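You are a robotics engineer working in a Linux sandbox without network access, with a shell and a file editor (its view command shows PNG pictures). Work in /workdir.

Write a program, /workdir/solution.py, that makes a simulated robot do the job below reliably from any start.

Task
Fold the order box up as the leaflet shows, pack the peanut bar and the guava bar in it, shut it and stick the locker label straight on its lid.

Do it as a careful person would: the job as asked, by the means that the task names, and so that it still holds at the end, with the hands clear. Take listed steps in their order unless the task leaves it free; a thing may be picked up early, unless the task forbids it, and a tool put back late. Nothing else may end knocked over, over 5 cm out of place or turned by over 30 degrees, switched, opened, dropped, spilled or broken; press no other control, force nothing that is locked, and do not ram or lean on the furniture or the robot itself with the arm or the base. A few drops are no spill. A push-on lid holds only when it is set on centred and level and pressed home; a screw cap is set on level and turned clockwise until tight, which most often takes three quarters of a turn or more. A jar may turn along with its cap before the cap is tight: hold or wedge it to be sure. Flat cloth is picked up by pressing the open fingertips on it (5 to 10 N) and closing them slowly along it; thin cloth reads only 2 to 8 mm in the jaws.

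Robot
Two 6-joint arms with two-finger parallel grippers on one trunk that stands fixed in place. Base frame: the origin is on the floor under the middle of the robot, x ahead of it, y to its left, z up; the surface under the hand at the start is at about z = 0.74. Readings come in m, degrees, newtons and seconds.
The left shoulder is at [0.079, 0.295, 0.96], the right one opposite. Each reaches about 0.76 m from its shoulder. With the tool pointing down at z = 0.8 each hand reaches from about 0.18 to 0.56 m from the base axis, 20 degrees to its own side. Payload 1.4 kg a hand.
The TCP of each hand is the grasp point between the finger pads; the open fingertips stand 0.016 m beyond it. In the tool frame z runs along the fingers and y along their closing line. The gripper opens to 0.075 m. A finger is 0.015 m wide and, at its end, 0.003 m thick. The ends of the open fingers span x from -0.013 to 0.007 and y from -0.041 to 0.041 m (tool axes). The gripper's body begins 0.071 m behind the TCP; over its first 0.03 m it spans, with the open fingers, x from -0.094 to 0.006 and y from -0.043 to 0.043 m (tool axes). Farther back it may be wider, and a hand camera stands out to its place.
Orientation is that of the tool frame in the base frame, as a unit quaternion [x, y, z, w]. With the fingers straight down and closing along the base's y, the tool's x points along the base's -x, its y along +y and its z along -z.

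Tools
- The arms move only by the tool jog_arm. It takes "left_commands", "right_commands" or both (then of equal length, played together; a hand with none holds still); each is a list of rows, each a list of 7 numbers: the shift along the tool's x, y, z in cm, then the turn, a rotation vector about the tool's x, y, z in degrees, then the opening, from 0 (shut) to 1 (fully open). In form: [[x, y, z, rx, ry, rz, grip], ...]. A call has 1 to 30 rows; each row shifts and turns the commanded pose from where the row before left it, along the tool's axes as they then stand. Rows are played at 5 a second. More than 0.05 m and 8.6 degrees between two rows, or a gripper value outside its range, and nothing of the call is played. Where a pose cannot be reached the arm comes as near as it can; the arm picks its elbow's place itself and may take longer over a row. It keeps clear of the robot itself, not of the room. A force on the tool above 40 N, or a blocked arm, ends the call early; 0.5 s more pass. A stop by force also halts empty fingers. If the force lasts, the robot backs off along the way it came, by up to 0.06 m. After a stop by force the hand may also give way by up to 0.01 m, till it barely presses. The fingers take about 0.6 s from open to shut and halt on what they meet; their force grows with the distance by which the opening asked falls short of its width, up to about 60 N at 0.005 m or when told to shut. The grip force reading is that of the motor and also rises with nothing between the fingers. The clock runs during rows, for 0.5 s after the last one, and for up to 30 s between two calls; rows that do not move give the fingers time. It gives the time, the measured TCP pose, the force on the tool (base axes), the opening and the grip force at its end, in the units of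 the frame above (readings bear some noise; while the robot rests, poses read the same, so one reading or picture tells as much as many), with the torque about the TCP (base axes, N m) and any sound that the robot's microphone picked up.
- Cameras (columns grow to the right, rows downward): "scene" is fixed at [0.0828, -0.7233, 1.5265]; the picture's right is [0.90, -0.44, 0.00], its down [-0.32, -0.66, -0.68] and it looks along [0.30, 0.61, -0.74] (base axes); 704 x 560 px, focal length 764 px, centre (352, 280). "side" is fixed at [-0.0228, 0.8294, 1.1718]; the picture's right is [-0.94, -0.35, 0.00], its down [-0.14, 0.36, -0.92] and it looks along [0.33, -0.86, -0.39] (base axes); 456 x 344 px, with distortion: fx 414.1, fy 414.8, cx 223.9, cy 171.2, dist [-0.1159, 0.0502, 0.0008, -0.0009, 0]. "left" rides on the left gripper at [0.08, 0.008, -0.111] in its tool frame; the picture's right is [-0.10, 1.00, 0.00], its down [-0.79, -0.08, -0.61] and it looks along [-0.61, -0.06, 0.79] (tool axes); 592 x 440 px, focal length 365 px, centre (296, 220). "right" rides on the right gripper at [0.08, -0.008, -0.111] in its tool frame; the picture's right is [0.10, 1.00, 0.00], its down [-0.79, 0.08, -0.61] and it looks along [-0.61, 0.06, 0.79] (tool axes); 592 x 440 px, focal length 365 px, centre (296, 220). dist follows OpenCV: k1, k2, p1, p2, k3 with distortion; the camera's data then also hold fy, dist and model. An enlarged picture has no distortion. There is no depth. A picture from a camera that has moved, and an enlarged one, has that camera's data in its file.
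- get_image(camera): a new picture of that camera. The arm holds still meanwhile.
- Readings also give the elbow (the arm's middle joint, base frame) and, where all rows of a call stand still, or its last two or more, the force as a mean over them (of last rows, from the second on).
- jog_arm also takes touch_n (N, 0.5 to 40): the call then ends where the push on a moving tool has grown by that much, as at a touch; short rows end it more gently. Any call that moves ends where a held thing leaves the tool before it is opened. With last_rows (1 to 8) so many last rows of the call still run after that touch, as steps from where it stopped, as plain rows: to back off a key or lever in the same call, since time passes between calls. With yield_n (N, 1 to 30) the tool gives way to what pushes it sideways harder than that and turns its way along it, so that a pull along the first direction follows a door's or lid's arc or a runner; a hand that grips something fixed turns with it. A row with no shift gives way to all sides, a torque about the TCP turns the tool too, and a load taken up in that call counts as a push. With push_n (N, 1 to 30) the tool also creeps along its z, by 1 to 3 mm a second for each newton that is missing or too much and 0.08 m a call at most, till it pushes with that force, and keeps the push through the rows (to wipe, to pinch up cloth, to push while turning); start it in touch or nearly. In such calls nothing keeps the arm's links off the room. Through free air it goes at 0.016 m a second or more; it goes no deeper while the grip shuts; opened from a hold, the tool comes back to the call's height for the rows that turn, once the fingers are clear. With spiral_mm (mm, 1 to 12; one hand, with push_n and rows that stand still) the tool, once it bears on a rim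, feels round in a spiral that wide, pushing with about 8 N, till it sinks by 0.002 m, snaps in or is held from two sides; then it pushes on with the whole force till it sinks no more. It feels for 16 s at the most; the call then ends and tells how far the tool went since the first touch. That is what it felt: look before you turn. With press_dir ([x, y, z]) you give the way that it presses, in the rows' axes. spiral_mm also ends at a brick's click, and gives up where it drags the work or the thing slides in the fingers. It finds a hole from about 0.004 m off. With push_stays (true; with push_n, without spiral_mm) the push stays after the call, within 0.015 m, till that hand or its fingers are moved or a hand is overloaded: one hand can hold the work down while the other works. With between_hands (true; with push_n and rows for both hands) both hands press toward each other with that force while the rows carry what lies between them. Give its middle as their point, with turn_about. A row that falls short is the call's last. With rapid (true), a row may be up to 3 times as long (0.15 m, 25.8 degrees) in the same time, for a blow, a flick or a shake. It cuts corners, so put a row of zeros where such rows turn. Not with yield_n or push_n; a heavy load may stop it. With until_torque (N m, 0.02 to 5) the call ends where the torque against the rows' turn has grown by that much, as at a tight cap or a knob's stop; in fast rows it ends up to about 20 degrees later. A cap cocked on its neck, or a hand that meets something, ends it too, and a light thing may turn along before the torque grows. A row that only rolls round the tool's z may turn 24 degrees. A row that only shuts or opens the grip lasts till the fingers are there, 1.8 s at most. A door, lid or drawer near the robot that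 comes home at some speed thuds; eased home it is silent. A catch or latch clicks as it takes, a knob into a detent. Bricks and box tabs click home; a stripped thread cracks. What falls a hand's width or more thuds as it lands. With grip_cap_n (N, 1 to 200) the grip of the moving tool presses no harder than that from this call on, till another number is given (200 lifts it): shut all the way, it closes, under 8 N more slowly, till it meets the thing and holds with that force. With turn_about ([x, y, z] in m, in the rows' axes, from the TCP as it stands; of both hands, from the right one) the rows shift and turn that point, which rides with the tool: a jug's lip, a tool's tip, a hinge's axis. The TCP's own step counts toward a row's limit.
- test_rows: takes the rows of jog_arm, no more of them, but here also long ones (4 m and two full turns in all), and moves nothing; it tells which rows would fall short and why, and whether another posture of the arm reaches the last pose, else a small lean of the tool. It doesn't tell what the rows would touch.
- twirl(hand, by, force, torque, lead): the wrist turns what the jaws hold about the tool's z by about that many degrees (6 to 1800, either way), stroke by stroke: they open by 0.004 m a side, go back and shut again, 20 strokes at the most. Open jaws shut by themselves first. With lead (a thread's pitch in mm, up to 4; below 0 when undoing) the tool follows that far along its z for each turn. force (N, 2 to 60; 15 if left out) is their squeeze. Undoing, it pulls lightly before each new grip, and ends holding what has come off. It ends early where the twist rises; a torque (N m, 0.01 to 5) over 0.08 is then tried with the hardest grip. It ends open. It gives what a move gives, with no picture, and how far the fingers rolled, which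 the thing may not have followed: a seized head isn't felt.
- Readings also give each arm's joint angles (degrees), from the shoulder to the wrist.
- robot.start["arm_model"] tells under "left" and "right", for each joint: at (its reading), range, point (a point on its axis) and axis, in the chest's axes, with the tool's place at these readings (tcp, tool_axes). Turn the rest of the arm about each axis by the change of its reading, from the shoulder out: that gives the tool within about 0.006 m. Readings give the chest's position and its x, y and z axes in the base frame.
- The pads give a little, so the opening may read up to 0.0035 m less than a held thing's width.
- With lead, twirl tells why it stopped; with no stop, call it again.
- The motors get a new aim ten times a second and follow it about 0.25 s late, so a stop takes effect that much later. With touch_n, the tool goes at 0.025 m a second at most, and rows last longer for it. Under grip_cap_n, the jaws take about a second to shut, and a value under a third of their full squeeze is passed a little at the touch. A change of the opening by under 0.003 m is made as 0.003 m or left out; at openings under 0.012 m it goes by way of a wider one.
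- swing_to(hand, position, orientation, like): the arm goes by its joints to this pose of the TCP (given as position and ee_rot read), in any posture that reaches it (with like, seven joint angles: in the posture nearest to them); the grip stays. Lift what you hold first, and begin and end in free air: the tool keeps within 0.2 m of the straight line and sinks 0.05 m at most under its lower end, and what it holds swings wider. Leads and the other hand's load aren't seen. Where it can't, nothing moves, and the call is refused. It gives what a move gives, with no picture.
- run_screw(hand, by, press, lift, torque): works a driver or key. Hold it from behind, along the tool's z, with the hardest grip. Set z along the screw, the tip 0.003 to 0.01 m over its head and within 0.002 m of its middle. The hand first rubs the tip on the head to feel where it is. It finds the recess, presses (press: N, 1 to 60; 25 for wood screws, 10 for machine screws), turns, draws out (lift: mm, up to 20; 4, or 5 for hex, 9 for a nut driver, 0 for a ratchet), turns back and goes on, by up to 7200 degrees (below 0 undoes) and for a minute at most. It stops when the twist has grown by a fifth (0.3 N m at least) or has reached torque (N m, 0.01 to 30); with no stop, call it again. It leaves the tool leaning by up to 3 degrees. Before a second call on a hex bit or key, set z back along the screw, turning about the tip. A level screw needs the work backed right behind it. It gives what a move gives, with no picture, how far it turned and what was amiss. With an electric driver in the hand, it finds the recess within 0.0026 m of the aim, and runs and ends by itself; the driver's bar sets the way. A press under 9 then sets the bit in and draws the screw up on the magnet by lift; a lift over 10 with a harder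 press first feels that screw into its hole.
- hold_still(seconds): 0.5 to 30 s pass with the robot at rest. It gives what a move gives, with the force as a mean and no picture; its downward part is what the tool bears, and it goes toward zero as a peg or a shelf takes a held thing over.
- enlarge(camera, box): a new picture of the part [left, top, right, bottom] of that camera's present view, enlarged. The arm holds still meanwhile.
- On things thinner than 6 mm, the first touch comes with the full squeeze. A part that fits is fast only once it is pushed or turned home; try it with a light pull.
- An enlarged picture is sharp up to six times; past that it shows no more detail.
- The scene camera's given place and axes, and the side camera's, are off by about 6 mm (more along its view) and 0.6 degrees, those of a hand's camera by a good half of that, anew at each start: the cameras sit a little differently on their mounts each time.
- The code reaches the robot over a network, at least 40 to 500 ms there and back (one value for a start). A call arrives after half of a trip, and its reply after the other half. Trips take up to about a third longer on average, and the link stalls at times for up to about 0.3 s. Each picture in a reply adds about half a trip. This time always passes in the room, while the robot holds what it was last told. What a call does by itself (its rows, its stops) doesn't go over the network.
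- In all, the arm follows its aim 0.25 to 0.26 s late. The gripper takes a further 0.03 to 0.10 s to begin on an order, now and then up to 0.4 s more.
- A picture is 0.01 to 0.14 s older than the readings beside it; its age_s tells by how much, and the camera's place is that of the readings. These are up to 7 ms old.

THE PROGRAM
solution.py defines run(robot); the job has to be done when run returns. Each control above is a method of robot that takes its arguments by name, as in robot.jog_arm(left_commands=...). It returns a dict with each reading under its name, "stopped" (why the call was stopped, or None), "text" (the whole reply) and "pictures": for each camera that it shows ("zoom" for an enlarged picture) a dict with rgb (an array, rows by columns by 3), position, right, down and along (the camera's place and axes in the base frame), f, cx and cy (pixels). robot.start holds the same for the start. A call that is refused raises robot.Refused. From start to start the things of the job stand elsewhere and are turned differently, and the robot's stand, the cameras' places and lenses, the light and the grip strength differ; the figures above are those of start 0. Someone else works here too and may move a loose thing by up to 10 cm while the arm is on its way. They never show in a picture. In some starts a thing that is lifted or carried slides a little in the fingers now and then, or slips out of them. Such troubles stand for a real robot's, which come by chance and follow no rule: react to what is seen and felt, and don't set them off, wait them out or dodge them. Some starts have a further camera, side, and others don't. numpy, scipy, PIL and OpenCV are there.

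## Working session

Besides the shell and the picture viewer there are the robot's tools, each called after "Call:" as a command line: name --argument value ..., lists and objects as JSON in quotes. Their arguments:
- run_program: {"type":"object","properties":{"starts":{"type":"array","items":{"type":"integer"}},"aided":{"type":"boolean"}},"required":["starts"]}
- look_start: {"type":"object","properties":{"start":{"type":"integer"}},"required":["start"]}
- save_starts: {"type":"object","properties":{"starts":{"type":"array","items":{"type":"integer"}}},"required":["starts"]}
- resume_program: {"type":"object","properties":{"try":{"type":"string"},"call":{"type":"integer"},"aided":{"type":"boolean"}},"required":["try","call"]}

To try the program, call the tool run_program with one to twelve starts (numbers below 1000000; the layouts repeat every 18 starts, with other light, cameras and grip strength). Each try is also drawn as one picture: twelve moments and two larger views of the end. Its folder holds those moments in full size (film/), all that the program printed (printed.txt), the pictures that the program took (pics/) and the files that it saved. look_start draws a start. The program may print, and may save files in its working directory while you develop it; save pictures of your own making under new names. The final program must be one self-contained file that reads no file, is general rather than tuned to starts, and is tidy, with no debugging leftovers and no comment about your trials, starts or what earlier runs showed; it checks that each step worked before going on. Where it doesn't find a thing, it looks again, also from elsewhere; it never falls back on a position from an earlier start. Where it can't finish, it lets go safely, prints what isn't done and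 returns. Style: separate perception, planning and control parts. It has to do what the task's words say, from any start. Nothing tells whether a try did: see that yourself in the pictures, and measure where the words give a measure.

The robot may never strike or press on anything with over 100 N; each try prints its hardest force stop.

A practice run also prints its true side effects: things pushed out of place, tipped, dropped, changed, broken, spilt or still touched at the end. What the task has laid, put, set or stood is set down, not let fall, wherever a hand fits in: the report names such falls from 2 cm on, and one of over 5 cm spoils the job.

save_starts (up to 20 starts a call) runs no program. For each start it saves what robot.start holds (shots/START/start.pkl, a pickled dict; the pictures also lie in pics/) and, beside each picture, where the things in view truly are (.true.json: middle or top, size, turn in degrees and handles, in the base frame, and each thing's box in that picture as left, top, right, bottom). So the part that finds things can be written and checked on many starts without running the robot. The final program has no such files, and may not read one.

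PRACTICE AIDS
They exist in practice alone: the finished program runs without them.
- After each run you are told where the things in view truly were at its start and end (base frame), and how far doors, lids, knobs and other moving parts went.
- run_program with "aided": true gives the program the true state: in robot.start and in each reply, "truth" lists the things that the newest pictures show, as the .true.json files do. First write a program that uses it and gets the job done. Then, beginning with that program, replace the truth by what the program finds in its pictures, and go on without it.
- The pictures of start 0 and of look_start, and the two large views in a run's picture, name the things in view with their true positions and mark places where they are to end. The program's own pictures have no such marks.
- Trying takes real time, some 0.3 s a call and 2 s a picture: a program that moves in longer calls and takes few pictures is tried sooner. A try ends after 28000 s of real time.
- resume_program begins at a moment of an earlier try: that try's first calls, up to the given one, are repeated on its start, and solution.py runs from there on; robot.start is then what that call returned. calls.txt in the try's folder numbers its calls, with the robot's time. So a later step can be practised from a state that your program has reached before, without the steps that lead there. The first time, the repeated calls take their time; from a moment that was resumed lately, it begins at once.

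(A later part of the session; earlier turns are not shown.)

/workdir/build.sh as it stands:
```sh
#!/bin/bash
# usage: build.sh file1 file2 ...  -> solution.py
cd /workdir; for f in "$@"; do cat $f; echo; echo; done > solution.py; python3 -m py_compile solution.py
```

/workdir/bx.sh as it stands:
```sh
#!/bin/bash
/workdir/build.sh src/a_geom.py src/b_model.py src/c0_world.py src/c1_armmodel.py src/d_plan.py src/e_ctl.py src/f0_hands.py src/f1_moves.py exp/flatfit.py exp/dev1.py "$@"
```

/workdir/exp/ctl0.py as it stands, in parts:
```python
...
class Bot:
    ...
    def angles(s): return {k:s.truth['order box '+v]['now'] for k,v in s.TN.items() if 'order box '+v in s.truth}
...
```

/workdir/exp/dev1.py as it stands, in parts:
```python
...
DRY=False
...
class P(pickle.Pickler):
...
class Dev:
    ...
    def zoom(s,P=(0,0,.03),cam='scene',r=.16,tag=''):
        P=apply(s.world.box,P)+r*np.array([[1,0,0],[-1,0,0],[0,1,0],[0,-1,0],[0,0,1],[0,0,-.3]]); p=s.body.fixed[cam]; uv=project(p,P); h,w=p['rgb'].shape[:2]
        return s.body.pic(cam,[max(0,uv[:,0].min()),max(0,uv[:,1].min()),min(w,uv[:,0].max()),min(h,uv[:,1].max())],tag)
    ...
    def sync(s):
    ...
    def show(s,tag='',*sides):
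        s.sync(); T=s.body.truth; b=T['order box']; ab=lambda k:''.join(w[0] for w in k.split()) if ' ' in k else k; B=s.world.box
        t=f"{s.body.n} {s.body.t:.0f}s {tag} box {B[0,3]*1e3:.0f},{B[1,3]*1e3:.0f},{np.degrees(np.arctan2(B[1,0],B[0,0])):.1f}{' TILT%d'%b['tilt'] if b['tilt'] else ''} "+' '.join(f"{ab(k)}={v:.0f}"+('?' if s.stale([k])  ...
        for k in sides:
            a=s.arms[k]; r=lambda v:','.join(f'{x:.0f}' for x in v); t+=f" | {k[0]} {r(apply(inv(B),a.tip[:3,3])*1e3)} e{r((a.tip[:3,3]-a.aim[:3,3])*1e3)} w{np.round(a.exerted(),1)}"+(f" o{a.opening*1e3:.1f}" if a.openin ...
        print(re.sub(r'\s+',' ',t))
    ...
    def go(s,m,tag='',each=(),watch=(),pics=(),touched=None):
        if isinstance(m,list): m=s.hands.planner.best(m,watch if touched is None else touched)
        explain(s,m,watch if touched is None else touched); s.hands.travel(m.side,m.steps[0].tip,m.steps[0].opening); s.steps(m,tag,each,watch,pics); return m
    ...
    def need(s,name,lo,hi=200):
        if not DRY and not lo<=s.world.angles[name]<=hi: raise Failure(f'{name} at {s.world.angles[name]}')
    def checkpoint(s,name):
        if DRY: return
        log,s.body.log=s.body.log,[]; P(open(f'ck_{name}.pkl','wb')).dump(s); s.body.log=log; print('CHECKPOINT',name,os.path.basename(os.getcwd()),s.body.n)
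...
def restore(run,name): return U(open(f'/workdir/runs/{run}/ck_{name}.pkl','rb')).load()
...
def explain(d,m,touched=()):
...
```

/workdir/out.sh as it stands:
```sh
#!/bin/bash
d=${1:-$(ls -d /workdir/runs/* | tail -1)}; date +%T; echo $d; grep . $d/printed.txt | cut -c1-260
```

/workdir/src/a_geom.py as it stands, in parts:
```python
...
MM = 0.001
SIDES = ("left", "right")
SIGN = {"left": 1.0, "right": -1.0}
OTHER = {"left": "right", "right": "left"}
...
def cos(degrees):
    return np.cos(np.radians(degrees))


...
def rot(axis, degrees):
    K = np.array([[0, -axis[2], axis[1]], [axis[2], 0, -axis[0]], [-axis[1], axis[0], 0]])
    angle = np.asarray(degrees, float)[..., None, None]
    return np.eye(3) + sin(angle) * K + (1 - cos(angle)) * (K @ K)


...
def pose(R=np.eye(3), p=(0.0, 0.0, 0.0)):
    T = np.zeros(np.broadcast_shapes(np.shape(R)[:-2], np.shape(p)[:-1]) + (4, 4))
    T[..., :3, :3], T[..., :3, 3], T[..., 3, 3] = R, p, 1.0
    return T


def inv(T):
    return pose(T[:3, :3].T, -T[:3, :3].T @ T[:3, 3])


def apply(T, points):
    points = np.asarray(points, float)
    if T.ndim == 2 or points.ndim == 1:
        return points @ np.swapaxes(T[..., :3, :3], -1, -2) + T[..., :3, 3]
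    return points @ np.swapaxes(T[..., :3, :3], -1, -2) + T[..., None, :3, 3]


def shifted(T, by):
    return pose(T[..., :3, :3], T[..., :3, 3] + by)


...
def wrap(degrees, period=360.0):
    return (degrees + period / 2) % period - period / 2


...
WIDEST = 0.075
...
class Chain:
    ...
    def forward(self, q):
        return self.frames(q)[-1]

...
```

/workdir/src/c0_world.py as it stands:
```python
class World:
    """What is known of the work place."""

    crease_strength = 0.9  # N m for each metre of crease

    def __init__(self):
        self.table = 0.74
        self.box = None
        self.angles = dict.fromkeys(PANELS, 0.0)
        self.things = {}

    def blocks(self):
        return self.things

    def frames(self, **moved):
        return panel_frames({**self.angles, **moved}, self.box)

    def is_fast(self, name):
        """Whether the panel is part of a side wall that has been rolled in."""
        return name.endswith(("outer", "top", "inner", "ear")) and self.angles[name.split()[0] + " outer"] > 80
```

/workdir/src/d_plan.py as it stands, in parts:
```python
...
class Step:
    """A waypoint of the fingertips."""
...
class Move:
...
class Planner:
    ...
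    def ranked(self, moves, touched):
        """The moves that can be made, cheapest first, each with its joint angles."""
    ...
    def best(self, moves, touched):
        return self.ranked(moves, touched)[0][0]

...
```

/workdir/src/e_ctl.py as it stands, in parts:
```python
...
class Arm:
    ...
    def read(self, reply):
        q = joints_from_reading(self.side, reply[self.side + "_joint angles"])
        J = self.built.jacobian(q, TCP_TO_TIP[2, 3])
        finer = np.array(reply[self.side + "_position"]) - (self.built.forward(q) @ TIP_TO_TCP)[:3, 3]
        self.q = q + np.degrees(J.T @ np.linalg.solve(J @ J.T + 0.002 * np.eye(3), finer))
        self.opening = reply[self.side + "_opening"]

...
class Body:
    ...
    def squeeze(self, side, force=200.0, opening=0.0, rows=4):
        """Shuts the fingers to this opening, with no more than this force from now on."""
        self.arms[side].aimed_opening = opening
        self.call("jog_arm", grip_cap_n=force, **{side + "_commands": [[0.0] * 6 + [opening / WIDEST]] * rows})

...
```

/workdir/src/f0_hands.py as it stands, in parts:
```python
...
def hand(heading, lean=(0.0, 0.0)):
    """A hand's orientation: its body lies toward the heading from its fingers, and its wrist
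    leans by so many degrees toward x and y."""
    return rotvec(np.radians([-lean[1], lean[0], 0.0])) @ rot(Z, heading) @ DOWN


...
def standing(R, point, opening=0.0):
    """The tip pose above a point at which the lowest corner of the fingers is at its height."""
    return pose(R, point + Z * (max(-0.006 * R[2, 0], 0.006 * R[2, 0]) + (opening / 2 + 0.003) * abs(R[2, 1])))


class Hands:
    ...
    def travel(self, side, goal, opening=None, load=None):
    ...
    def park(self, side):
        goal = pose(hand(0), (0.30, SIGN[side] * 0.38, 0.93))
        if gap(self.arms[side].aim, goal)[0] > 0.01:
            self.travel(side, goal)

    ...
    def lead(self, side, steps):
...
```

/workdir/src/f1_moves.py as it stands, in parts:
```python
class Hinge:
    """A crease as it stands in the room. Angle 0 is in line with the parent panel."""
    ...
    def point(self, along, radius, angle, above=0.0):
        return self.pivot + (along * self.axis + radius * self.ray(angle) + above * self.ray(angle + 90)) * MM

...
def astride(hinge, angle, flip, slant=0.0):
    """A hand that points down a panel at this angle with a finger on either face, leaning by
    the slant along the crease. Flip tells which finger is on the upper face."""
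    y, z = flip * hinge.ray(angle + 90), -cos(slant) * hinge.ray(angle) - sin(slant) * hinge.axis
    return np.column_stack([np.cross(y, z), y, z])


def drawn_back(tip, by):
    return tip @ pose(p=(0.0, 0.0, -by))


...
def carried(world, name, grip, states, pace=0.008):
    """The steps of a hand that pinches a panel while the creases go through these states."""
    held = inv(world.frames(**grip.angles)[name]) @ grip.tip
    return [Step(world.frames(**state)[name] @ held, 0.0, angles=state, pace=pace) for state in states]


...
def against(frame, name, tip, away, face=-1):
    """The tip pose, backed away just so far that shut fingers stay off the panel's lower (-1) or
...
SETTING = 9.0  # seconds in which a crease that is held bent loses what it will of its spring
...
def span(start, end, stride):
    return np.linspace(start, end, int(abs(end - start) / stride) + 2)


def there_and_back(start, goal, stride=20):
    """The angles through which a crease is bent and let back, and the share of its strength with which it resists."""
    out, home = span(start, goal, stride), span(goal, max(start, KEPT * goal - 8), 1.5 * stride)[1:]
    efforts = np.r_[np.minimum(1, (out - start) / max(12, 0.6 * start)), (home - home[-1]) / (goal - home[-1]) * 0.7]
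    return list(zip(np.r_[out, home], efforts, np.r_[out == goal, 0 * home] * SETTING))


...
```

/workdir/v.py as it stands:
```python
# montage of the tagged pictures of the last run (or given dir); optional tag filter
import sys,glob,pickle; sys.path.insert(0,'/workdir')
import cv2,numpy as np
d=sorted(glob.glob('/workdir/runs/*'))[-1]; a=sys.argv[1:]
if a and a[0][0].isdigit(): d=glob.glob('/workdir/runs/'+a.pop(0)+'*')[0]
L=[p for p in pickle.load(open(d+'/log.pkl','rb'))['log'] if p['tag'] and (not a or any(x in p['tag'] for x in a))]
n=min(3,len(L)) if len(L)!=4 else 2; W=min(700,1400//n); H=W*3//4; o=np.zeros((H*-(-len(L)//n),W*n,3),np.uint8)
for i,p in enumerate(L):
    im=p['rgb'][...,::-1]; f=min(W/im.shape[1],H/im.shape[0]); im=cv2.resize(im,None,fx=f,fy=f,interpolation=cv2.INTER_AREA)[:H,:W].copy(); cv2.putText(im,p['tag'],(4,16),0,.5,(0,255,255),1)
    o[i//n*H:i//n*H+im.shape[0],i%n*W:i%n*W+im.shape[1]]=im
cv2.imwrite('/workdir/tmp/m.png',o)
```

```bash
cd /workdir && python3 v.py 071 && ls runs/071_start4 runs/071_start4/pics | head -40 && python3 - <<'E'
import json,glob
f=sorted(glob.glob('/workdir/shots/4/**/*.true.json',recursive=True)); print(f)
for t in json.load(open([x for x in f if 'scene' in x][0])) if isinstance(json.load(open(f[0])),list) else json.load(open([x for x in f if 'scene' in x][0])).get('things'): print(t)
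E
cat tmp/t1.py; ls tmp
```

```text
runs/071_start4:
calls.txt
ck_near.pkl
ck_tray.pkl
film
film.png
log.pkl
pics
printed.txt
solution.py

runs/071_start4/pics:
263_zoom.json
263_zoom.png
264_zoom.json
264_zoom.png
265_zoom.json
265_zoom.png
266_zoom.json
266_zoom.png
267_zoom.json
267_zoom.png
['/workdir/shots/4/pics/000_left.true.json', '/workdir/shots/4/pics/000_right.true.json', '/workdir/shots/4/pics/000_scene.true.json', '/workdir/shots/4/pics/000_side.true.json']
{'name': 'order box', 'centre': [0.365, 0.065, 0.741], 'size': [0.186, 0.113, 0.003], 'yaw': -96.0, 'tilt': 0, 'foot_top_z': [0.74, 0.743], 'box': [266, 261, 351, 351]}
{'name': 'peanut bar', 'centre': [0.58, 0.353, 0.748], 'size': [0.052, 0.085, 0.017], 'yaw': 123.0, 'tilt': 0, 'foot_top_z': [0.74, 0.757], 'box': [402, 179, 450, 212]}
{'name': 'order box inside', 'top': [0.369, 0.064, 0.743], 'size': [0.142, 0.086], 'yaw': -96.0}
{'name': 'guava bar', 'centre': [0.319, 0.309, 0.748], 'size': [0.052, 0.085, 0.017], 'yaw': 105.0, 'tilt': 0, 'foot_top_z': [0.74, 0.757], 'box': [276, 192, 321, 220]}
{'name': 'locker label', 'centre': [0.524, -0.265, 0.815], 'size': [0.076, 0.046, 0.0], 'yaw': -123.0, 'tilt': 0, 'foot_top_z': [0.815, 0.816], 'box': [379, 442, 440, 509]}
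{'name': 'order box right front ear', 'centre': [0.269, -0.04, 0.741], 'handles': [[0.271, -0.06, 0.741]], 'moves': 'turns', 'axis': [-0.99, 0.11, 0.0], 'pivot': [0.27, -0.015, 0.741], 'now': -0.0, 'shut_open': [90.0, 0.0], 'box': [231, 337, 265, 368]}
{'name': 'order box right outer wall', 'centre': [0.352, -0.057, 0.741], 'moves': 'turns', 'axis': [-0.99, 0.11, 0.0], 'pivot': [0.355, -0.028, 0.741], 'now': -0.0, 'shut_open': [90.0, 0.0], 'box': [257, 343, 334, 383]}
{'name': 'order box right wall top', 'centre': [0.348, -0.089, 0.741], 'moves': 'turns', 'axis': [-0.99, 0.11, 0.0], 'pivot': [0.349, -0.086, 0.741], 'now': 0.0, 'shut_open': [90.0, 0.0], 'box': [259, 373, 326, 385]}
{'name': 'order box right inner wall', 'centre': [0.345, -0.121, 0.741], 'handles': [[0.343, -0.142, 0.741]], 'moves': 'turns', 'axis': [-0.99, 0.11, 0.0], 'pivot': [0.348, -0.093, 0.741], 'now': 0.0, 'shut_open': [90.0, 0.0], 'box': [251, 377, 325, 419]}
{'name': 'order box front wall', 'centre': [0.281, 0.074, 0.741], 'moves': 'turns', 'axis': [0.11, 0.99, 0.0], 'pivot': [0.309, 0.071, 0.741], 'now': 0.0, 'shut_open': [90.0, 0.0], 'box': [233, 260, 290, 342]}
{'name': 'order box left front ear', 'centre': [0.294, 0.188, 0.741], 'handles': [[0.3, 0.207, 0.741]], 'moves': 'turns', 'axis': [0.99, -0.11, 0.0], 'pivot': [0.289, 0.163, 0.741], 'now': -0.0, 'shut_open': [90.0, 0.0], 'box': [268, 240, 294, 262]}
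{'name': 'order box left inner wall', 'centre': [0.386, 0.25, 0.741], 'handles': [[0.388, 0.271, 0.741]], 'moves': 'turns', 'axis': [0.99, -0.11, 0.0], 'pivot': [0.383, 0.222, 0.741], 'now': 0.0, 'shut_open': [90.0, 0.0], 'box': [300, 217, 357, 243]}
{'name': 'order box left wall top', 'centre': [0.382, 0.219, 0.741], 'moves': 'turns', 'axis': [0.99, -0.11, 0.0], 'pivot': [0.382, 0.215, 0.741], 'now': 0.0, 'shut_open': [90.0, 0.0], 'box': [299, 237, 354, 245]}
{'name': 'order box left outer wall', 'centre': [0.379, 0.186, 0.741], 'moves': 'turns', 'axis': [0.99, -0.11, 0.0], 'pivot': [0.375, 0.157, 0.741], 'now': -0.0, 'shut_open': [90.0, 0.0], 'box': [291, 239, 356, 268]}
{'name': 'order box right back ear', 'centre': [0.436, -0.059, 0.741], 'handles': [[0.43, -0.078, 0.741]], 'moves': 'turns', 'axis': [-0.99, 0.11, 0.0], 'pivot': [0.441, -0.034, 0.741], 'now': 0.0, 'shut_open': [90.0, 0.0], 'box': [331, 350, 368, 381]}
{'name': 'order box back wall', 'centre': [0.45, 0.055, 0.741], 'moves': 'turns', 'axis': [-0.11, -0.99, 0.0], 'pivot': [0.421, 0.058, 0.741], 'now': -0.0, 'shut_open': [90.0, 0.0], 'box': [334, 269, 382, 355]}
import sys,os,types; os.chdir('/workdir/tmp')
m=types.ModuleType('sol'); sys.modules['sol']=m; G=m.__dict__; exec(compile(open('/workdir/solution.py').read(),'solution.py','exec'),G)
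G['DRY']=True; G['ROBOT']=object()
exec('''
d=D=restore('067_start4','left'); w=d.world; H=d.hands; P=H.planner
k='right'; W=[k+' outer',k+' top',k+' inner']; sp=[(-10,30,1.5,0),(-10,50,1.5,0),(-10,30,1.5,90)]
mv,h=P.best_with_hold(side_lifts(w,k),W,H.holds(sp)); s=h.steps[-1]; print(h.note,s.tip)
q=d.arms['left'].chain.inverse(s.tip)
for f in (0,10,14,17,20):
    qq=P.as_read('left',q,-f*Z); b=arm_balls(AS_BUILT['left'],qq,s.opening); g=SHELF.gaps(b); print(f,g.min(),g.argmin(),HAND-1,b[0][HAND-1],b[0][g.argmin()])
''',G)
cal.pkl
cal.py
cal1.py
cal2.pkl
cal2.py
cal3.py
cal4.py
col.py
d2.py
d3.py
eardp.py
fing.py
fr.py
fr2.py
geo.py
kin0.py
lay.py
m.png
m0.png
m1.png
m17.png
m2.png
m4.png
m5.png
mounts.pkl
p.png
probe.py
probe2.py
probe3.py
r1.py
rect.png
rect.py
t1.py
top.py
x.py
```

View /workdir/tmp/m.png

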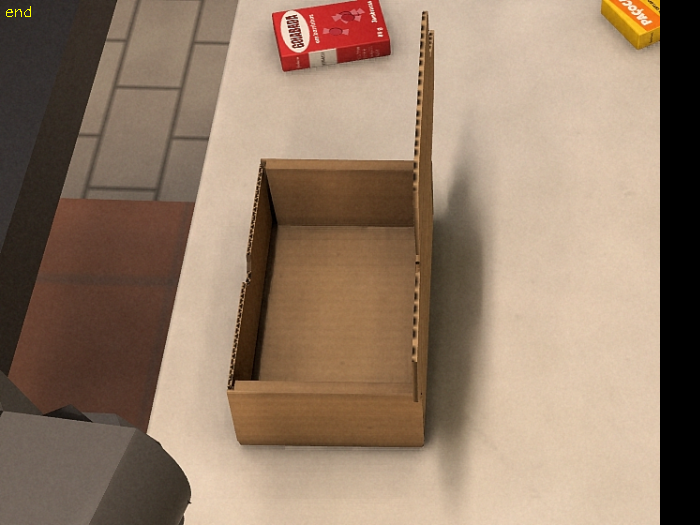

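```bash
cd /workdir && cat > src/f2_moves.py <<'E'
BAR = np.array([0.085, 0.052, 0.017])


def bar_packs(world, bar, across):
    """Ways to take a bar by its long sides and to lay it from front to back in the tray, this many
    mm left of the middle. The hand leans toward the robot there, so that it clears the lid."""
    moves = []
    for side, turn, lean in product(SIDES, (0, 180), (24, 30, 38, 46)):
        held = standing(hand(0, (-lean, 0)), np.array([-0.005, 0, -0.004]))
        grasp = bar @ pose(rot(Z, turn)) @ held

        def laid(back, height, opening=0.052, **more):
            return Step(world.box @ pose(p=np.array([back, across, height + 10]) * MM) @ held, opening, **more)

        steps = [Step(shifted(grasp, 0.06 * Z), WIDEST), Step(shifted(grasp, 0.022 * Z), WIDEST, exact=True),
                 Step(grasp, WIDEST, pace=0.005), Step(shifted(grasp, 0.02 * Z), 0.052),
                 laid(-2, 78), laid(-2, 64, exact=True), laid(0, 8), laid(9, 4, pace=0.004), laid(9, 0, push=-3 * Z, pace=0.003),
                 laid(9, 0, 0.062), laid(2, 25, 0.062), laid(-8, 85, 0.062)]
        moves.append(Move(side, steps, ((lean - 28) / 25) ** 2, (turn, lean)))
    return moves


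def tuck_folds(world, goal):
    hinge, moves = Hinge(world, "tuck"), []
    for side, flip, slant, along in product(SIDES, (1, -1), range(-60, 61, 15), (-45, -20, 0, 20, 45)):
        start = world.angles["tuck"]
        tip = pose(astride(hinge, start, flip, slant), hinge.point(along, 18, start))
        grip = Step(tip)
        steps = [Step(drawn_back(tip, 0.06), 0.04), Step(tip, 0.04, exact=True), grip]
        steps += carried(world, "tuck", grip, [{"tuck": a} for a in span(start, goal, 20)[1:]])
        moves.append(Move(side, steps, 0.0, (flip, slant, along)))
    return moves
E
sed -i 's#src/f1_moves.py#src/f1_moves.py src/f2_moves.py#' bx.sh
cat > off.py <<'E'
# offline: python3 off.py script.py  (runs script inside the namespace of the current build)
import sys,os,types; src=open(sys.argv[1]).read() if len(sys.argv)>1 else sys.stdin.read(); os.chdir('/workdir/tmp'); sys.path.insert(0,'/workdir')
m=types.ModuleType('sol'); sys.modules['sol']=m; G=m.__dict__
for f in open('/workdir/bx.sh').read().split('build.sh')[1].split()[:-1]: exec(compile(open('/workdir/'+f).read(),f,'exec'),G)
G['DRY']=True; G['ROBOT']=object(); exec(src,G)
E
python3 off.py <<'E'
import json
d=D=restore('071_start4','tray'); w=d.world; H=d.hands; P=H.planner
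print(w.angles)
w.things={}
for s in range(18):
    T={}
    for c in ('scene','side','left','right'):
        f=f'/workdir/shots/{s}/pics/000_{c}.true.json'
        if os.path.exists(f):
            j=json.load(open(f)); T.update({t['name']:t for t in (j if isinstance(j,list) else j['things'])})
    for n in ('peanut bar','guava bar'):
        if n not in T: print(s,n,'?'); continue
        t=T[n]; b=pose(rot(Z,t['yaw']+90),t['centre']); print(s,n[0],t['centre'][:2],int(wrap(t['yaw']+90,180)),t['size'],end=' ')
        try: m=P.best(bar_packs(w,b,34),()); explain(d,m)
        except Failure: print('NO')
E
```

```text
{'bottom': 0.0, 'front': np.float64(89.42725762101782), 'back': np.float64(90.57274237898218), 'lid': -1.4, 'tuck': 1.3, 'left front ear': 89.5, 'left back ear': 89.5, 'left wing': -1.1, 'left outer': 89.5, 'left top': 93.3, 'left inner': 86.0, 'right front ear': 89.5, 'right back ear': 89.5, 'right wing': 0.1, 'right outer': 89.5, 'right top': 90.8, 'right inner': 88.4}
0 p [0.411, 0.255] -78 [0.052, 0.085, 0.017] left (180, 24) 8.80 {'tuck': (0, 7), 'lid': (-2, 7), 'left wing': (1, 9), 'left top': (2, 9), 'left inner': (1, 9), 'left front ear': (4, 9), 'left back ear': (10, 9), 'left outer': (8, 9)} margin 40
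0 g [0.297, 0.344] -67 [0.052, 0.085, 0.017] NO
1 p [0.433, 0.394] 35 [0.052, 0.085, 0.017] left (0, 30) 2.90 {'left front ear': (4, 9), 'left top': (2, 9), 'left inner': (1, 9), 'lid': (8, 8), 'left outer': (7, 9), 'left back ear': (10, 9), 'left wing': (10, 9), 'shelf': (28, 11)} margin 40
1 g [0.231, 0.493] 59 [0.052, 0.085, 0.017] NO
2 p [0.351, 0.287] -18 [0.052, 0.085, 0.017] left (0, 30) 2.90 {'left front ear': (4, 9), 'left top': (2, 9), 'left inner': (1, 9), 'lid': (8, 8), 'left outer': (7, 9), 'left back ear': (10, 9), 'left wing': (10, 9), 'shelf': (28, 11)} margin 17
2 g [0.509, 0.317] 65 [0.052, 0.085, 0.017] left (180, 30) 2.90 {'left front ear': (4, 9), 'left top': (2, 9), 'left inner': (1, 9), 'lid': (8, 8), 'left outer': (7, 9), 'left back ear': (10, 9), 'left wing': (10, 9), 'shelf': (28, 11)} margin 43
3 p [0.354, 0.493] -37 [0.052, 0.085, 0.017] left (180, 24) 8.80 {'tuck': (0, 7), 'lid': (-2, 7), 'left wing': (1, 9), 'left top': (2, 9), 'left inner': (1, 9), 'left front ear': (4, 9), 'left back ear': (10, 9), 'left outer': (8, 9)} margin 40
3 g [0.563, 0.324] 80 [0.052, 0.085, 0.017] left (0, 30) 2.90 {'left front ear': (4, 9), 'left top': (2, 9), 'left inner': (1, 9), 'lid': (8, 8), 'left outer': (7, 9), 'left back ear': (10, 9), 'left wing': (10, 9), 'shelf': (28, 11)} margin 24
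4 p [0.58, 0.353] 33 [0.052, 0.085, 0.017] left (180, 30) 2.90 {'left front ear': (4, 9), 'left top': (2, 9), 'left inner': (1, 9), 'lid': (8, 8), 'left outer': (7, 9), 'left back ear': (10, 9), 'left wing': (10, 9), 'shelf': (28, 11)} margin 43
4 g [0.319, 0.309] 15 [0.052, 0.085, 0.017] NO
5 p [0.304, 0.381] 62 [0.052, 0.085, 0.017] left (0, 30) 2.90 {'left front ear': (4, 9), 'left top': (2, 9), 'left inner': (1, 9), 'lid': (8, 8), 'left outer': (7, 9), 'left back ear': (10, 9), 'left wing': (10, 9), 'shelf': (28, 11)} margin 16
5 g [0.4, 0.425] -86 [0.052, 0.085, 0.017] left (180, 30) 2.90 {'left front ear': (4, 9), 'left top': (2, 9), 'left inner': (1, 9), 'lid': (8, 8), 'left outer': (7, 9), 'left back ear': (10, 9), 'left wing': (10, 9), 'shelf': (28, 11)} margin 31
6 p [0.291, 0.34] -31 [0.052, 0.085, 0.017] NO
6 g [0.489, 0.389] -70 [0.052, 0.085, 0.017] left (0, 30) 3.53 {'left front ear': (4, 9), 'left top': (2, 9), 'left inner': (1, 9), 'lid': (8, 8), 'left outer': (7, 9), 'left back ear': (10, 9), 'left wing': (10, 9), 'shelf': (28, 11)} margin 4
7 p [0.368, 0.25] 77 [0.052, 0.085, 0.017] right (180, 38) 5.39 {'left front ear': (2, 9), 'left outer': (4, 9), 'left top': (0, 9), 'left inner': (0, 9), 'shelf': (16, 11), 'front': (9, 6), 'left back ear': (11, 9)} margin 31
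7 g [0.535, 0.125] 24 [0.052, 0.085, 0.017] left (0, 30) 6.49 {'lid': (-5, 1), 'tuck': (6, 0), 'back': (7, 2), 'left front ear': (4, 9), 'left top': (2, 9), 'left inner': (1, 9), 'left outer': (7, 9), 'left back ear': (10, 9), 'left wing': (10, 9), 'shelf': (28, 11)} margin 43
8 p [0.293, 0.349] 66 [0.052, 0.085, 0.017] left (0, 30) 2.90 {'left front ear': (4, 9), 'left top': (2, 9), 'left inner': (1, 9), 'lid': (8, 8), 'left outer': (7, 9), 'left back ear': (10, 9), 'left wing': (10, 9), 'shelf': (28, 11)} margin 15
8 g [0.476, 0.243] -33 [0.052, 0.085, 0.017] left (180, 30) 2.90 {'left front ear': (4, 9), 'left top': (2, 9), 'left inner': (1, 9), 'lid': (8, 8), 'left outer': (7, 9), 'left back ear': (10, 9), 'left wing': (10, 9), 'shelf': (28, 11)} margin 43
9 p [0.357, 0.291] 38 [0.052, 0.085, 0.017] left (180, 30) 2.90 {'left front ear': (4, 9), 'left top': (2, 9), 'left inner': (1, 9), 'lid': (8, 8), 'left outer': (7, 9), 'left back ear': (10, 9), 'left wing': (10, 9), 'shelf': (28, 11)} margin 24
9 g [0.491, 0.35] -44 [0.052, 0.085, 0.017] left (0, 30) 2.90 {'left front ear': (4, 9), 'left top': (2, 9), 'left inner': (1, 9), 'lid': (8, 8), 'left outer': (7, 9), 'left back ear': (10, 9), 'left wing': (10, 9), 'shelf': (28, 11)} margin 43
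10 p [0.372, 0.364] -46 [0.052, 0.085, 0.017] left (0, 30) 2.90 {'left front ear': (4, 9), 'left top': (2, 9), 'left inner': (1, 9), 'lid': (8, 8), 'left outer': (7, 9), 'left back ear': (10, 9), 'left wing': (10, 9), 'shelf': (28, 11)} margin 36
10 g [0.349, 0.477] 28 [0.052, 0.085, 0.017] left (0, 30) 2.90 {'left front ear': (4, 9), 'left top': (2, 9), 'left inner': (1, 9), 'lid': (8, 8), 'left outer': (7, 9), 'left back ear': (10, 9), 'left wing': (10, 9), 'shelf': (28, 11)} margin 28
11 p [0.548, 0.399] -36 [0.052, 0.085, 0.017] left (180, 30) 2.90 {'left front ear': (4, 9), 'left top': (2, 9), 'left inner': (1, 9), 'lid': (8, 8), 'left outer': (7, 9), 'left back ear': (10, 9), 'left wing': (10, 9), 'shelf': (28, 11)} margin 43
11 g [0.569, 0.546] 53 [0.052, 0.085, 0.017] left (0, 30) 2.90 {'left front ear': (4, 9), 'left top': (2, 9), 'left inner': (1, 9), 'lid': (8, 8), 'left outer': (7, 9), 'left back ear': (10, 9), 'left wing': (10, 9), 'shelf': (28, 11)} margin 43
12 p [0.453, 0.428] -18 [0.052, 0.085, 0.017] left (180, 30) 2.90 {'left front ear': (4, 9), 'left top': (2, 9), 'left inner': (1, 9), 'lid': (8, 8), 'left outer': (7, 9), 'left back ear': (10, 9), 'left wing': (10, 9), 'shelf': (28, 11)} margin 43
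12 g [0.572, 0.396] -65 [0.052, 0.085, 0.017] NO
13 p [0.315, 0.206] 34 [0.052, 0.085, 0.017] right (0, 30) 2.80 {'shelf': (26, 0), 'left outer': (7, 9), 'left top': (2, 9), 'left front ear': (4, 9), 'left inner': (1, 9), 'lid': (8, 8), 'left back ear': (10, 9), 'left wing': (10, 9)} margin 40
13 g [0.545, 0.093] -20 [0.052, 0.085, 0.017] left (0, 24) 24.45 {'left wing': (-14, 0), 'tuck': (0, 7), 'lid': (-2, 7), 'left top': (2, 9), 'left inner': (1, 9), 'left front ear': (4, 9), 'left back ear': (10, 9), 'left outer': (8, 9)} margin 48
14 p [0.453, 0.456] 58 [0.052, 0.085, 0.017] left (180, 30) 2.90 {'left front ear': (4, 9), 'left top': (2, 9), 'left inner': (1, 9), 'lid': (8, 8), 'left outer': (7, 9), 'left back ear': (10, 9), 'left wing': (10, 9), 'shelf': (28, 11)} margin 43
14 g [0.662, 0.25] -20 [0.052, 0.085, 0.017] left (180, 30) 2.90 {'left front ear': (4, 9), 'left top': (2, 9), 'left inner': (1, 9), 'lid': (8, 8), 'left outer': (7, 9), 'left back ear': (10, 9), 'left wing': (10, 9), 'shelf': (28, 11)} margin 42
15 p [0.443, 0.366] -87 [0.052, 0.085, 0.017] left (180, 30) 2.90 {'left front ear': (4, 9), 'left top': (2, 9), 'left inner': (1, 9), 'lid': (8, 8), 'left outer': (7, 9), 'left back ear': (10, 9), 'left wing': (10, 9), 'shelf': (28, 11)} margin 20
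15 g [0.641, 0.304] -89 [0.052, 0.085, 0.017] NO
16 p [0.29, 0.287] -56 [0.052, 0.085, 0.017] left (0, 30) 2.90 {'left front ear': (4, 9), 'left top': (2, 9), 'left inner': (1, 9), 'lid': (8, 8), 'left outer': (7, 9), 'left back ear': (10, 9), 'left wing': (10, 9), 'shelf': (28, 11)} margin 14
16 g [0.431, 0.333] -40 [0.052, 0.085, 0.017] left (0, 30) 2.90 {'left front ear': (4, 9), 'left top': (2, 9), 'left inner': (1, 9), 'lid': (8, 8), 'left outer': (7, 9), 'left back ear': (10, 9), 'left wing': (10, 9), 'shelf': (28, 11)} margin 43
17 p [0.217, 0.393] 10 [0.052, 0.085, 0.017] NO
17 g [0.435, 0.34] -71 [0.052, 0.085, 0.017] left (0, 24) 9.86 {'tuck': (0, 7), 'lid': (-2, 7), 'left wing': (1, 9), 'left top': (2, 9), 'left inner': (1, 9), 'left front ear': (4, 9), 'left back ear': (10, 9), 'left outer': (8, 9)} margin 2
```

```bash
cd /workdir && python3 - <<'E'
s=open('src/f2_moves.py').read()
a=s.index('def bar_packs'); b=s.index('def tuck_folds')
s=s[:a]+'''def bar_grips(bar, hand_leans):
    """Ways to take a bar by its long sides: the tip pose in the bar's frame, and the steps up to the lift."""
    for side, turn, lean in product(SIDES, (0, 180), hand_leans):
        held = standing(hand(0, lean), np.array([-0.005, 0, -0.004]), 0.06)
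        grasp = bar @ pose(rot(Z, turn)) @ held
        yield side, lean, held, [Step(shifted(grasp, 0.06 * Z), WIDEST), Step(shifted(grasp, 0.022 * Z), WIDEST, exact=True),
                                 Step(grasp, WIDEST, pace=0.005), Step(shifted(grasp, 0.02 * Z))]


def bar_packs(world, bar, across):
    """Ways to lay a bar from front to back in the tray, this many mm left of its middle. The hand
    leans toward the robot there, so that it clears the lid."""
    moves = []
    for side, lean, held, steps in bar_grips(bar, [(-30, 0), (-36, 0)]):
        def laid(back, height, opening=0.0, inward=0.0, **more):
            place = np.array([back, across - np.sign(across) * inward, height + 10]) * MM
            return Step(world.box @ pose(p=place) @ held, opening, **more)

        steps = steps + [laid(-2, 80, inward=10), laid(-2, 66, inward=5, exact=True), laid(0, 8), laid(9, 4, pace=0.004),
                         laid(9, 0, push=-3 * Z, pace=0.003), laid(9, 0, 0.06), laid(2, 25, 0.06), laid(-6, 80, 0.06, 10)]
        moves.append(Move(side, steps, (lean[0] / 60) ** 2, lean))
    return moves


def bar_shifts(bar, goals):
    """Ways to put a bar down elsewhere on the table."""
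    moves = []
    for side, lean, held, steps in bar_grips(bar, list(product((-30, -15, 0, 15), (0, -12, 12)))):
        for goal in goals:
            laid = goal @ held
            ending = [Step(shifted(laid, 0.025 * Z)), Step(laid, push=-3 * Z, pace=0.004), Step(laid, WIDEST),
                      Step(shifted(laid, 0.05 * Z), WIDEST)]
            moves.append(Move(side, steps + ending, (lean[0] / 40) ** 2 + (lean[1] / 10) ** 2, lean))
    return moves


'''+s[b:]
open('src/f2_moves.py','w').write(s)
E
cat > exp/e30.py <<'E'
def main(robot):
    global D
    d=D=restore('071_start4','tray'); w=d.world; H=d.hands
    def barpose(n):
        t=d.body.truth[n]; return pose(rot(Z,t['yaw']+90),[*t['centre'][:2],.7485])
    def tell(n,tag,P):
        d.zoom(apply(inv(w.box),P),r=.07); t=d.body.truth[n]; print(tag,n,np.round(apply(inv(w.box),t['centre'])*1e3),t['yaw'],t['tilt'],t['n']>=d.body.fresh)
    def carry(n,moves):
        w.things.pop(n); m=H.planner.best(moves,()); explain(d,m); k=m.side; S=m.steps
        H.travel(k,S[0].tip,WIDEST); H.lead(k,S[1:3]); d.body.squeeze(k,5); print('opening',d.arms[k].opening); H.lead(k,S[3:4])
        r=[i for i,s in enumerate(S) if i>3 and s.opening][0]
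        H.travel(k,S[4].tip,0.,np.array([[x,0,0,.028] for x in (-.03,0,.03)])); H.lead(k,S[5:r]); d.show('down',k); H.lead(k,S[r:]); tell(n,'laid',S[r].tip[:3,3]); return m
    carry('peanut bar',bar_packs(w,barpose('peanut bar'),-32))
    G=pose(p=(.46,.3,.7485)); carry('guava bar',bar_shifts(barpose('guava bar'),[G])); d.sync()
    if DRY: w.things['guava bar']=0
    carry('guava bar',bar_packs(w,G if DRY else barpose('guava bar'),32)); H.park('left'); d.zoom(P=(0,0,.03),tag='end',r=.12); d.show('end'); tell('peanut bar','',w.box[:3,3])
    for k in SIDES: d.body.squeeze(k,200,.03,1)
    d.checkpoint('packed')
E
./bx.sh exp/e30.py && python3 dry.py
```

```text
left (-30, 0) 1.74 {'lid': (8, 8), 'right front ear': (7, 9), 'right outer': (9, 9), 'right top': (4, 9), 'right inner': (4, 9)} margin 57
opening 0.0
220 615s down box 354,33,1.5 front=89 back=91 lid=-1? tuck=1 lw=-1 lt=93 li=86 | l 3,-33,10 e-1,-1,1 w[ 0.2 0. -3.5]
laid peanut bar [235. 314.   6.] 123.0 0 True
left (0, 0) 0.00 {} margin 33
opening 0.0
229 615s down box 354,33,1.5 front=89 back=91 lid=-1? tuck=1 lw=-1 lt=93 li=86 | l 109,265,4 e1,1,1 w[-0.1 -0. -3.4]
laid guava bar [-27. 277.   6.] 105.0 0 True
left (-30, 0) 1.78 {'lid': (8, 8), 'left front ear': (7, 9), 'left outer': (9, 9), 'left top': (4, 9), 'left inner': (4, 9), 'shelf': (29, 11)} margin 43
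opening 0.0
239 615s down box 354,33,1.5 front=89 back=91 lid=-1? tuck=1 lw=-1 lt=93 li=86 | l 3,31,10 e-0,-1,1 w[ 0.2 0. -3.6]
laid guava bar [-27. 277.   6.] 105.0 0 True
243 615s end box 354,33,1.5 front=89 back=91 lid=-1? tuck=1 lw=-1 lt=93 li=86
 peanut bar [235. 314.   6.] 123.0 0 True
```

Call:
resume_program --try "071_start4" --call 212 --aided true

```text
start 4: the program ran to its end; ended at 700 s after 39 calls; force stops 0; side effects: none; picture: runs/072_start4/film.png
truly, at the start (base frame, m): order box middle [0.365, 0.065, 0.741], turned -96.0 degrees; peanut bar middle [0.58, 0.353, 0.748], turned 123.0 degrees; order box inside top [0.369, 0.064, 0.743], turned -96.0 degrees; guava bar middle [0.319, 0.309, 0.748], turned 105.0 degrees; locker label middle [0.524, -0.265, 0.815], turned -123.0 degrees; order box right front ear middle [0.269, -0.04, 0.741], turned to -0.0 degrees (shut 90.0, open 0.0); order box right outer wall middle [0.352, -0.057, 0.741], turned to -0.0 degrees (shut 90.0, open 0.0); order box right wall top middle [0.348, -0.089, 0.741], turned to 0.0 degrees (shut 90.0, open 0.0); order box right inner wall middle [0.345, -0.121, 0.741], turned to 0.0 degrees (shut 90.0, open 0.0); order box front wall middle [0.281, 0.074, 0.741], turned to 0.0 degrees (shut 90.0, open 0.0); order box left front ear middle [0.294, 0.188, 0.741], turned to -0.0 degrees (shut 90.0, open 0.0); order box left inner wall middle [0.386, 0.25, 0.741], turned to 0.0 degrees (shut 90.0, open 0.0); order box left wall top middle [0.382, 0.219, 0.741], turned to 0.0 degrees (shut 90.0, open 0.0); order box left outer wall middle [0.379, 0.186, 0.741], turned to -0.0 degrees (shut 90.0, open 0.0); order box right back ear middle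 [0.436, -0.059, 0.741], turned to 0.0 degrees (shut 90.0, open 0.0); order box back wall middle [0.45, 0.055, 0.741], turned to -0.0 degrees (shut 90.0, open 0.0)
truly, at the end (base frame, m): order box middle [0.354, 0.033, 0.741], turned -89.0 degrees; peanut bar middle [0.361, 0.005, 0.751], turned 92.0 degrees; order box inside top [0.358, 0.033, 0.743], turned -89.0 degrees; guava bar middle [0.358, 0.068, 0.751], turned 92.0 degrees; locker label middle [0.524, -0.265, 0.815], turned -123.0 degrees; order box left lid wing middle [0.409, 0.138, 0.855], turned to -1.1 degrees (shut 90.0, open 0.0); order box left wall top middle [0.352, 0.123, 0.799], turned to 93.3 degrees (shut 90.0, open 0.0); order box left outer wall middle [0.352, 0.127, 0.771], turned to 89.5 degrees (shut 90.0, open 0.0); order box left front ear middle [0.32, 0.123, 0.769], turned to 89.5 degrees (shut 90.0, open 0.0); order box left inner wall middle [0.352, 0.12, 0.771], turned to 86.0 degrees (shut 90.0, open 0.0); label feeder middle [0.575, -0.298, 0.777], turned -123.0 degrees; order box right lid wing middle [0.413, -0.069, 0.855], turned to 0.1 degrees (shut 90.0, open 0.0); order box right wall top middle [0.355, -0.057, 0.799], turned to 90.8 degrees (shut 90.0, open 0.0); order box tuck flap middle [0.411, 0.034, 0.935], turned to 1.3 degrees (shut 90.0, open 0.0); order box right front ear middle [0.324, -0.057, 0.769], turned to 89.5 degrees (shut 90.0, open 0.0); order box right outer wall middle [0.355, -0.06, 0.771], turned to 89.5 degrees (shut 90.0, open 0.0)
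truly, parts that move: order box right front ear turns from 90 (shut) to 0 (open) degrees: -0 at the start, -0 to 90.5 on the way, 89.5 at the end; order box right outer wall turns from 90 (shut) to 0 (open) degrees: -0 at the start, -0 to 90.4 on the way, 89.5 at the end; order box right wall top turns from 90 (shut) to 0 (open) degrees: 0 at the start, -0.2 to 98.5 on the way, 90.8 at the end; order box right inner wall turns from 90 (shut) to 0 (open) degrees: 0 at the start, 0 to 107.1 on the way, 88.5 at the end; order box front wall turns from 90 (shut) to 0 (open) degrees: 0 at the start, 0 to 89.4 on the way, 89.4 at the end; order box left front ear turns from 90 (shut) to 0 (open) degrees: -0 at the start, -0 to 90.2 on the way, 89.5 at the end; order box left inner wall turns from 90 (shut) to 0 (open) degrees: 0 at the start, 0 to 88.5 on the way, 86 at the end; order box left wall top turns from 90 (shut) to 0 (open) degrees: 0 at the start, 0 to 95 on the way, 93.3 at the end
```

```bash
cd /workdir && ./out.sh && python3 v.py
```

```text
08:51:49
/workdir/runs/072_start4
left (-30, 0) 1.74 {'lid': (8, 8), 'right front ear': (7, 9), 'right outer': (9, 9), 'right top': (4, 9), 'right inner': (4, 9)} margin 57
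opening 0.0499
222 641s down box 354,33,1.4 front=89 back=90 lid=-1 tuck=1? lw=-1? lt=93? li=86 | l 0,-30,9 e-4,2,0 w[ 1. -0.2 -4.2] o49.9
laid peanut bar [  8. -28.   9.] 92.0 0 True
left (0, 0) 0.00 {} margin 33
opening 0.0501
231 662s down box 354,33,1.3 front=89 back=90 lid=-1 tuck=1 lw=-1 lt=93 li=86 | l 103,264,0 e-5,-1,-3 w[ 0.5 0.3 -2.1] o50.1
laid guava bar [109. 264.   6.] 90.0 0 True
left (-30, 0) 3.99 {'lid': (9, 7), 'peanut bar': (0, 9), 'left front ear': (7, 9), 'left outer': (9, 9), 'left top': (4, 9), 'left inner': (4, 9), 'shelf': (29, 11)} margin 41
opening 0.0497
244 689s down box 354,33,1.4 front=89 back=90 lid=-1 tuck=1? lw=-1? lt=93 li=86 | l -0,34,8 e-4,2,-1 w[ 1. 0. -3.7] o49.7
laid guava bar [ 5. 35.  9.] 92.0 0 True
248 697s end box 354,33,1.0 front=89 back=90? lid=-1? tuck=1 lw=-1 lt=93 li=86
 peanut bar [  7. -28.   9.] 92.0 0 True
CHECKPOINT packed 072_start4 251
```

View /workdir/tmp/m.png

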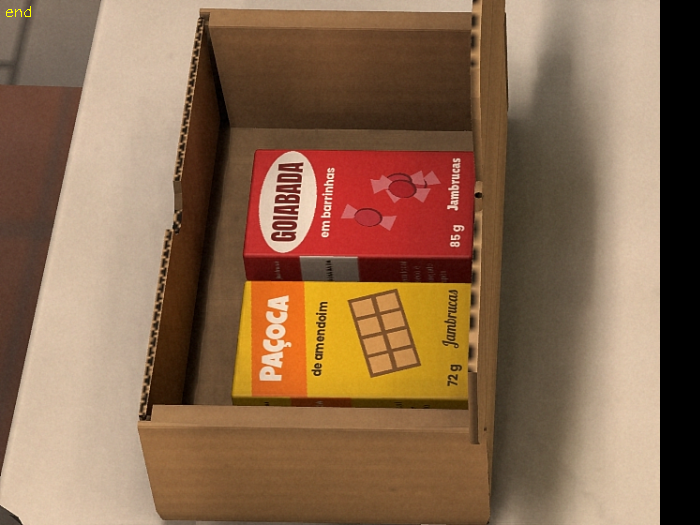

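```bash
cd /workdir
cat >> src/f2_moves.py <<'E'


def front_hold(world, side):
    """Holds the tray by pinching its front wall."""
    R = world.box[:3, :3] @ hand(SIGN[side] * 90, (0, SIGN[side] * 25))

    def at(height, opening, press=0.0, **more):
        return Step(pose(R, apply(world.box, np.array([-56.5, SIGN[side] * 32, height]) * MM)), opening * MM, -press * Z, **more)

    return Move(side, [at(85, 34), at(33, 34, exact=True), at(33, 0), at(33, 0, 12)])


# The left hand's heading and lean as it sweeps a wing from 0 to 165 degrees
WING_SWEEP = [(80, 8, 50), (70, -12, 45), (60, -28, 32), (60, -42, 18)]


def wing_folds(world, side, goal):
    name, mirror = side + " wing", SIGN[side]
    course, moves = there_and_back(world.angles[name], goal, 22), []
    states = [{name: angle, "lid": world.angles["lid"] + 8 * effort * max(cos(angle), 0)} for angle, effort, _ in course]
    frames = [world.frames(**state)[name] for state in states]
    for turn in (0, -20, 20):
        steps = []
        for (angle, effort, dwell), state, frame in zip(course, states, frames):
            heading, ahead, out = (np.interp(angle, np.linspace(0, 165, 4), column) for column in zip(*WING_SWEEP))
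            tip = pose(world.box[:3, :3] @ hand(mirror * (heading + turn), (ahead, mirror * out)), apply(frame, [0.156, mirror * 0.114, 0]))
            force = 2.8 * effort + 2.0 * (dwell > 0)
            steps.append(Step(against(frame, name, tip, -frame[:3, 2])[0], 0.0, force * frame[:3, 2], state, dwell=dwell))
        first, last = (shifted(steps[i].tip, -0.015 * frames[i][:3, 2]) for i in (0, -1))
        clear = 0.04 * mirror * world.box[:3, 1] + 0.02 * Z
        steps = [Step(shifted(first, clear)), Step(first, exact=True)] + steps
        steps += [Step(tip, angles=steps[-1].angles) for tip in (last, shifted(last, clear))]
        moves.append(Move(side, steps, abs(turn) / 40, turn))
    return moves
E
python3 off.py <<'E'
d=D=restore('072_start4','packed'); w=d.world; H=d.hands; P=H.planner
for k in SIDES:
    o=OTHER[k]; h=front_hold(w,o); explain(d,h,['front']); H.park(k); H.travel(o,h.steps[0].tip); H.lead(o,h.steps[1:])
    for m,_ in P.ranked(wing_folds(w,k,166),[k+' wing']): explain(d,m,[k+' wing'])
    w.angles[k+' wing']=98; H.lead(o,h.steps[:1]); H.park(o)
for g in (70,90,105,118):
    print(g)
    try:
        for m,_ in P.ranked(tuck_folds(w,g),['tuck'])[:4]: explain(d,m,['tuck'])
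    except Failure: pass
E
```

```text
right None 0.00 {'right front ear': (1, 1), 'right outer': (2, 1), 'right top': (-1, 1), 'right inner': (0, 1)} margin -11
left 0 0.13 {'lid': (8, 10), 'ARM': (4, 10)} margin 22
left -20 0.58 {'lid': (9, 10), 'ARM': (34, 10)} margin 21
left 20 1.30 {'lid': (8, 10), 'ARM': (-16, 10)} margin 4
left None 0.00 {'left front ear': (1, 1), 'left outer': (2, 1), 'left top': (-1, 1), 'left inner': (0, 1)} margin -9
right 0 0.13 {'lid': (8, 10), 'ARM': (4, 10)} margin 23
right -20 0.58 {'lid': (9, 10), 'ARM': (34, 10)} margin 20
right 20 1.41 {'lid': (8, 10), 'ARM': (-16, 10)} margin 4
70
left (-1, -45, 0) 0.00 {} margin 12
left (-1, -45, 20) 0.00 {} margin 15
left (-1, -45, 45) 0.00 {} margin 20
left (-1, -30, -20) 0.00 {} margin 15
90
right (1, 45, -45) 8.46 {'shelf': (0, 7), 'OWN': (13, 7)} margin 1
105
118
```

```bash
cd /workdir && python3 - <<'E'
s=open('src/f2_moves.py').read()
s=s.replace("hand(SIGN[side] * 90, (0, SIGN[side] * 25))","hand(-SIGN[side] * 90, (0, SIGN[side] * 25))")
a=s.index('def tuck_folds'); b=s.index('def front_hold')
s=s[:a]+s[b:]+'''

def tuck_folds(world, goal):
    """Ways to pinch the tuck flap of the upright lid and to bend it forward."""
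    hinge, moves, start = Hinge(world, "tuck"), [], world.angles["tuck"]
    for side, flip, slant, along in product(SIDES, (1, -1), (15, 30, 45), (0, 20, 40)):
        grip = Step(pose(astride(hinge, start, flip, -SIGN[side] * slant), hinge.point(-SIGN[side] * along, 20, start)))
        steps = [Step(drawn_back(grip.tip, 0.065), 0.04), Step(grip.tip, 0.04, exact=True), grip, grip]
        course = there_and_back(start, goal)[1:]
        folds = carried(world, "tuck", grip, [{"tuck": angle, "lid": world.angles["lid"] + 4} for angle, _, _ in course])
        steps += [replace(step, dwell=dwell, push=-2 * Z) for step, (_, _, dwell) in zip(folds, course)]
        steps += [replace(folds[-1], opening=0.04), replace(folds[-1], opening=0.04, tip=drawn_back(folds[-1].tip, 0.065))]
        moves.append(Move(side, steps, (slant / 60) ** 2, (flip, slant, along)))
    return moves


def lid_shuts(world):
    """Ways to shut the lid: one finger bends the tuck flap far in, the other closes on the lid behind
    it, and the two carry that wedge down until the flap is inside the front wall. The rear finger
    then presses the lid home."""
    moves, lid, tuck = [], max(world.angles["lid"], 0.0), world.angles["tuck"]
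    for side, heading in product(SIDES, (90, -90)):
        def facing(lean):
            R = world.box[:3, :3] @ hand(heading, (-lean, 0))
            return R, R[:, 1] * np.sign(R[:, 1] @ world.box[:3, 0])

        def on(name, beyond, state):
            frame = world.frames(**state)[name]
            return apply(frame, np.array([223.6 + beyond, SIGN[side] * 32, -1.5]) * MM), frame[:3, 2]

        def wedge(down, bent, spare, push=0.0, clear=0.0, **more):
            state = {"lid": down, "tuck": bent}
            R, rearward = facing(max(down - 35, -8))
            (front, _), (ridge, inward) = on("tuck", 30, state), on("lid", 0, state)
            opening = min((ridge - front) @ inward / (rearward @ inward) + spare * MM, WIDEST)
            return Step(pose(R, front + rearward * opening / 2 + clear * MM * Z), opening, -push * Z, state, 0.005, **more)

        def pressing(down, lean, push, clear=0.0, **more):
            state = {"lid": down, "tuck": 100.0}
            R, rearward = facing(lean)
            return Step(pose(R, on("lid", -32, state)[0] - 0.02 * rearward + clear * MM * Z), 0.04, -push * Z, state, 0.005, **more)

        steps = [wedge(lid, tuck, 30, clear=45), wedge(lid, tuck, 30, clear=15, exact=True)]
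        steps += [wedge(lid + 3, bent, 20, min(5, (bent - tuck) / 7)) for bent in span(tuck, 116, 25)[1:]]
        steps += [wedge(down, 116, -1, np.interp(down, [10, 60], [4.5, 1.6])) for down in span(lid + 8, 75, 16)]
        steps += [pressing(76, 15, 2), pressing(78, -8, 2), pressing(90, -8, 3), pressing(91, -8, 10, dwell=SETTING),
                  pressing(90, -8, 0), pressing(90, -8, 0, 50)]
        moves.append(Move(side, steps, 0.0, heading))
    return moves
'''
open('src/f2_moves.py','w').write(s)
E
cat > exp/e31.py <<'E'
def main(robot):
    global D
    d=D=restore('072_start4','packed'); w=d.world; H=d.hands
    for k in SIDES:
        o=OTHER[k]; h=front_hold(w,o); explain(d,h,['front']); H.park(k); H.travel(o,h.steps[0].tip,.034); H.lead(o,h.steps[1:2]); d.body.squeeze(o,25); H.lead(o,h.steps[3:]); H.holding=h
        d.go(wing_folds(w,k,166),'wing',(4,6,10),[k+' wing','lid'],(10,),[k+' wing'])
        H.holding=None; H.lead(o,h.steps[2::-1]); H.park(k); d.need(k+' wing',80)
    H.park('left'); d.checkpoint('wings')
    d.go(tuck_folds(w,70),'tuck',(3,7),['tuck','lid'],(7,),['tuck']); d.checkpoint('tuck')
E
./bx.sh exp/e31.py && python3 dry.py
```

```text
right None 0.00 {} margin 50
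left 0 0.13 {'lid': (8, 10), 'ARM': (0, 10)} margin 22
left None 0.00 {'ARM': (-32, 0)} margin 40
right 0 0.13 {'lid': (8, 10), 'ARM': (0, 10)} margin 23
left (-1, 30, 0) 0.25 {} margin 15
```

```bash
cd /workdir && sed -i 's/hand(-SIGN\[side\] \* 90, (0, SIGN\[side\] \* 25))/hand(-SIGN[side] * 90, (0, SIGN[side] * 38))/; s/np.array(\[-56.5, SIGN\[side\] \* 32, height\])/np.array([-56.5, SIGN[side] * 38, height])/; s/WING_SWEEP = .*/WING_SWEEP = [(70, 8, 50), (60, -12, 45), (50, -28, 34), (45, -42, 22)]/' src/f2_moves.py && sed -i 's/explain(d,h,\[.front.\]); H.park(k);/H.park(k); explain(d,h,["front"]);/' exp/e31.py && ./bx.sh exp/e31.py && python3 dry.py
```

```text
right None 0.00 {} margin 45
left 0 0.08 {'lid': (9, 10)} margin 22
left None 0.00 {} margin 30
right 0 0.08 {'lid': (9, 10)} margin 21
left (-1, 30, 0) 0.25 {} margin 15
```

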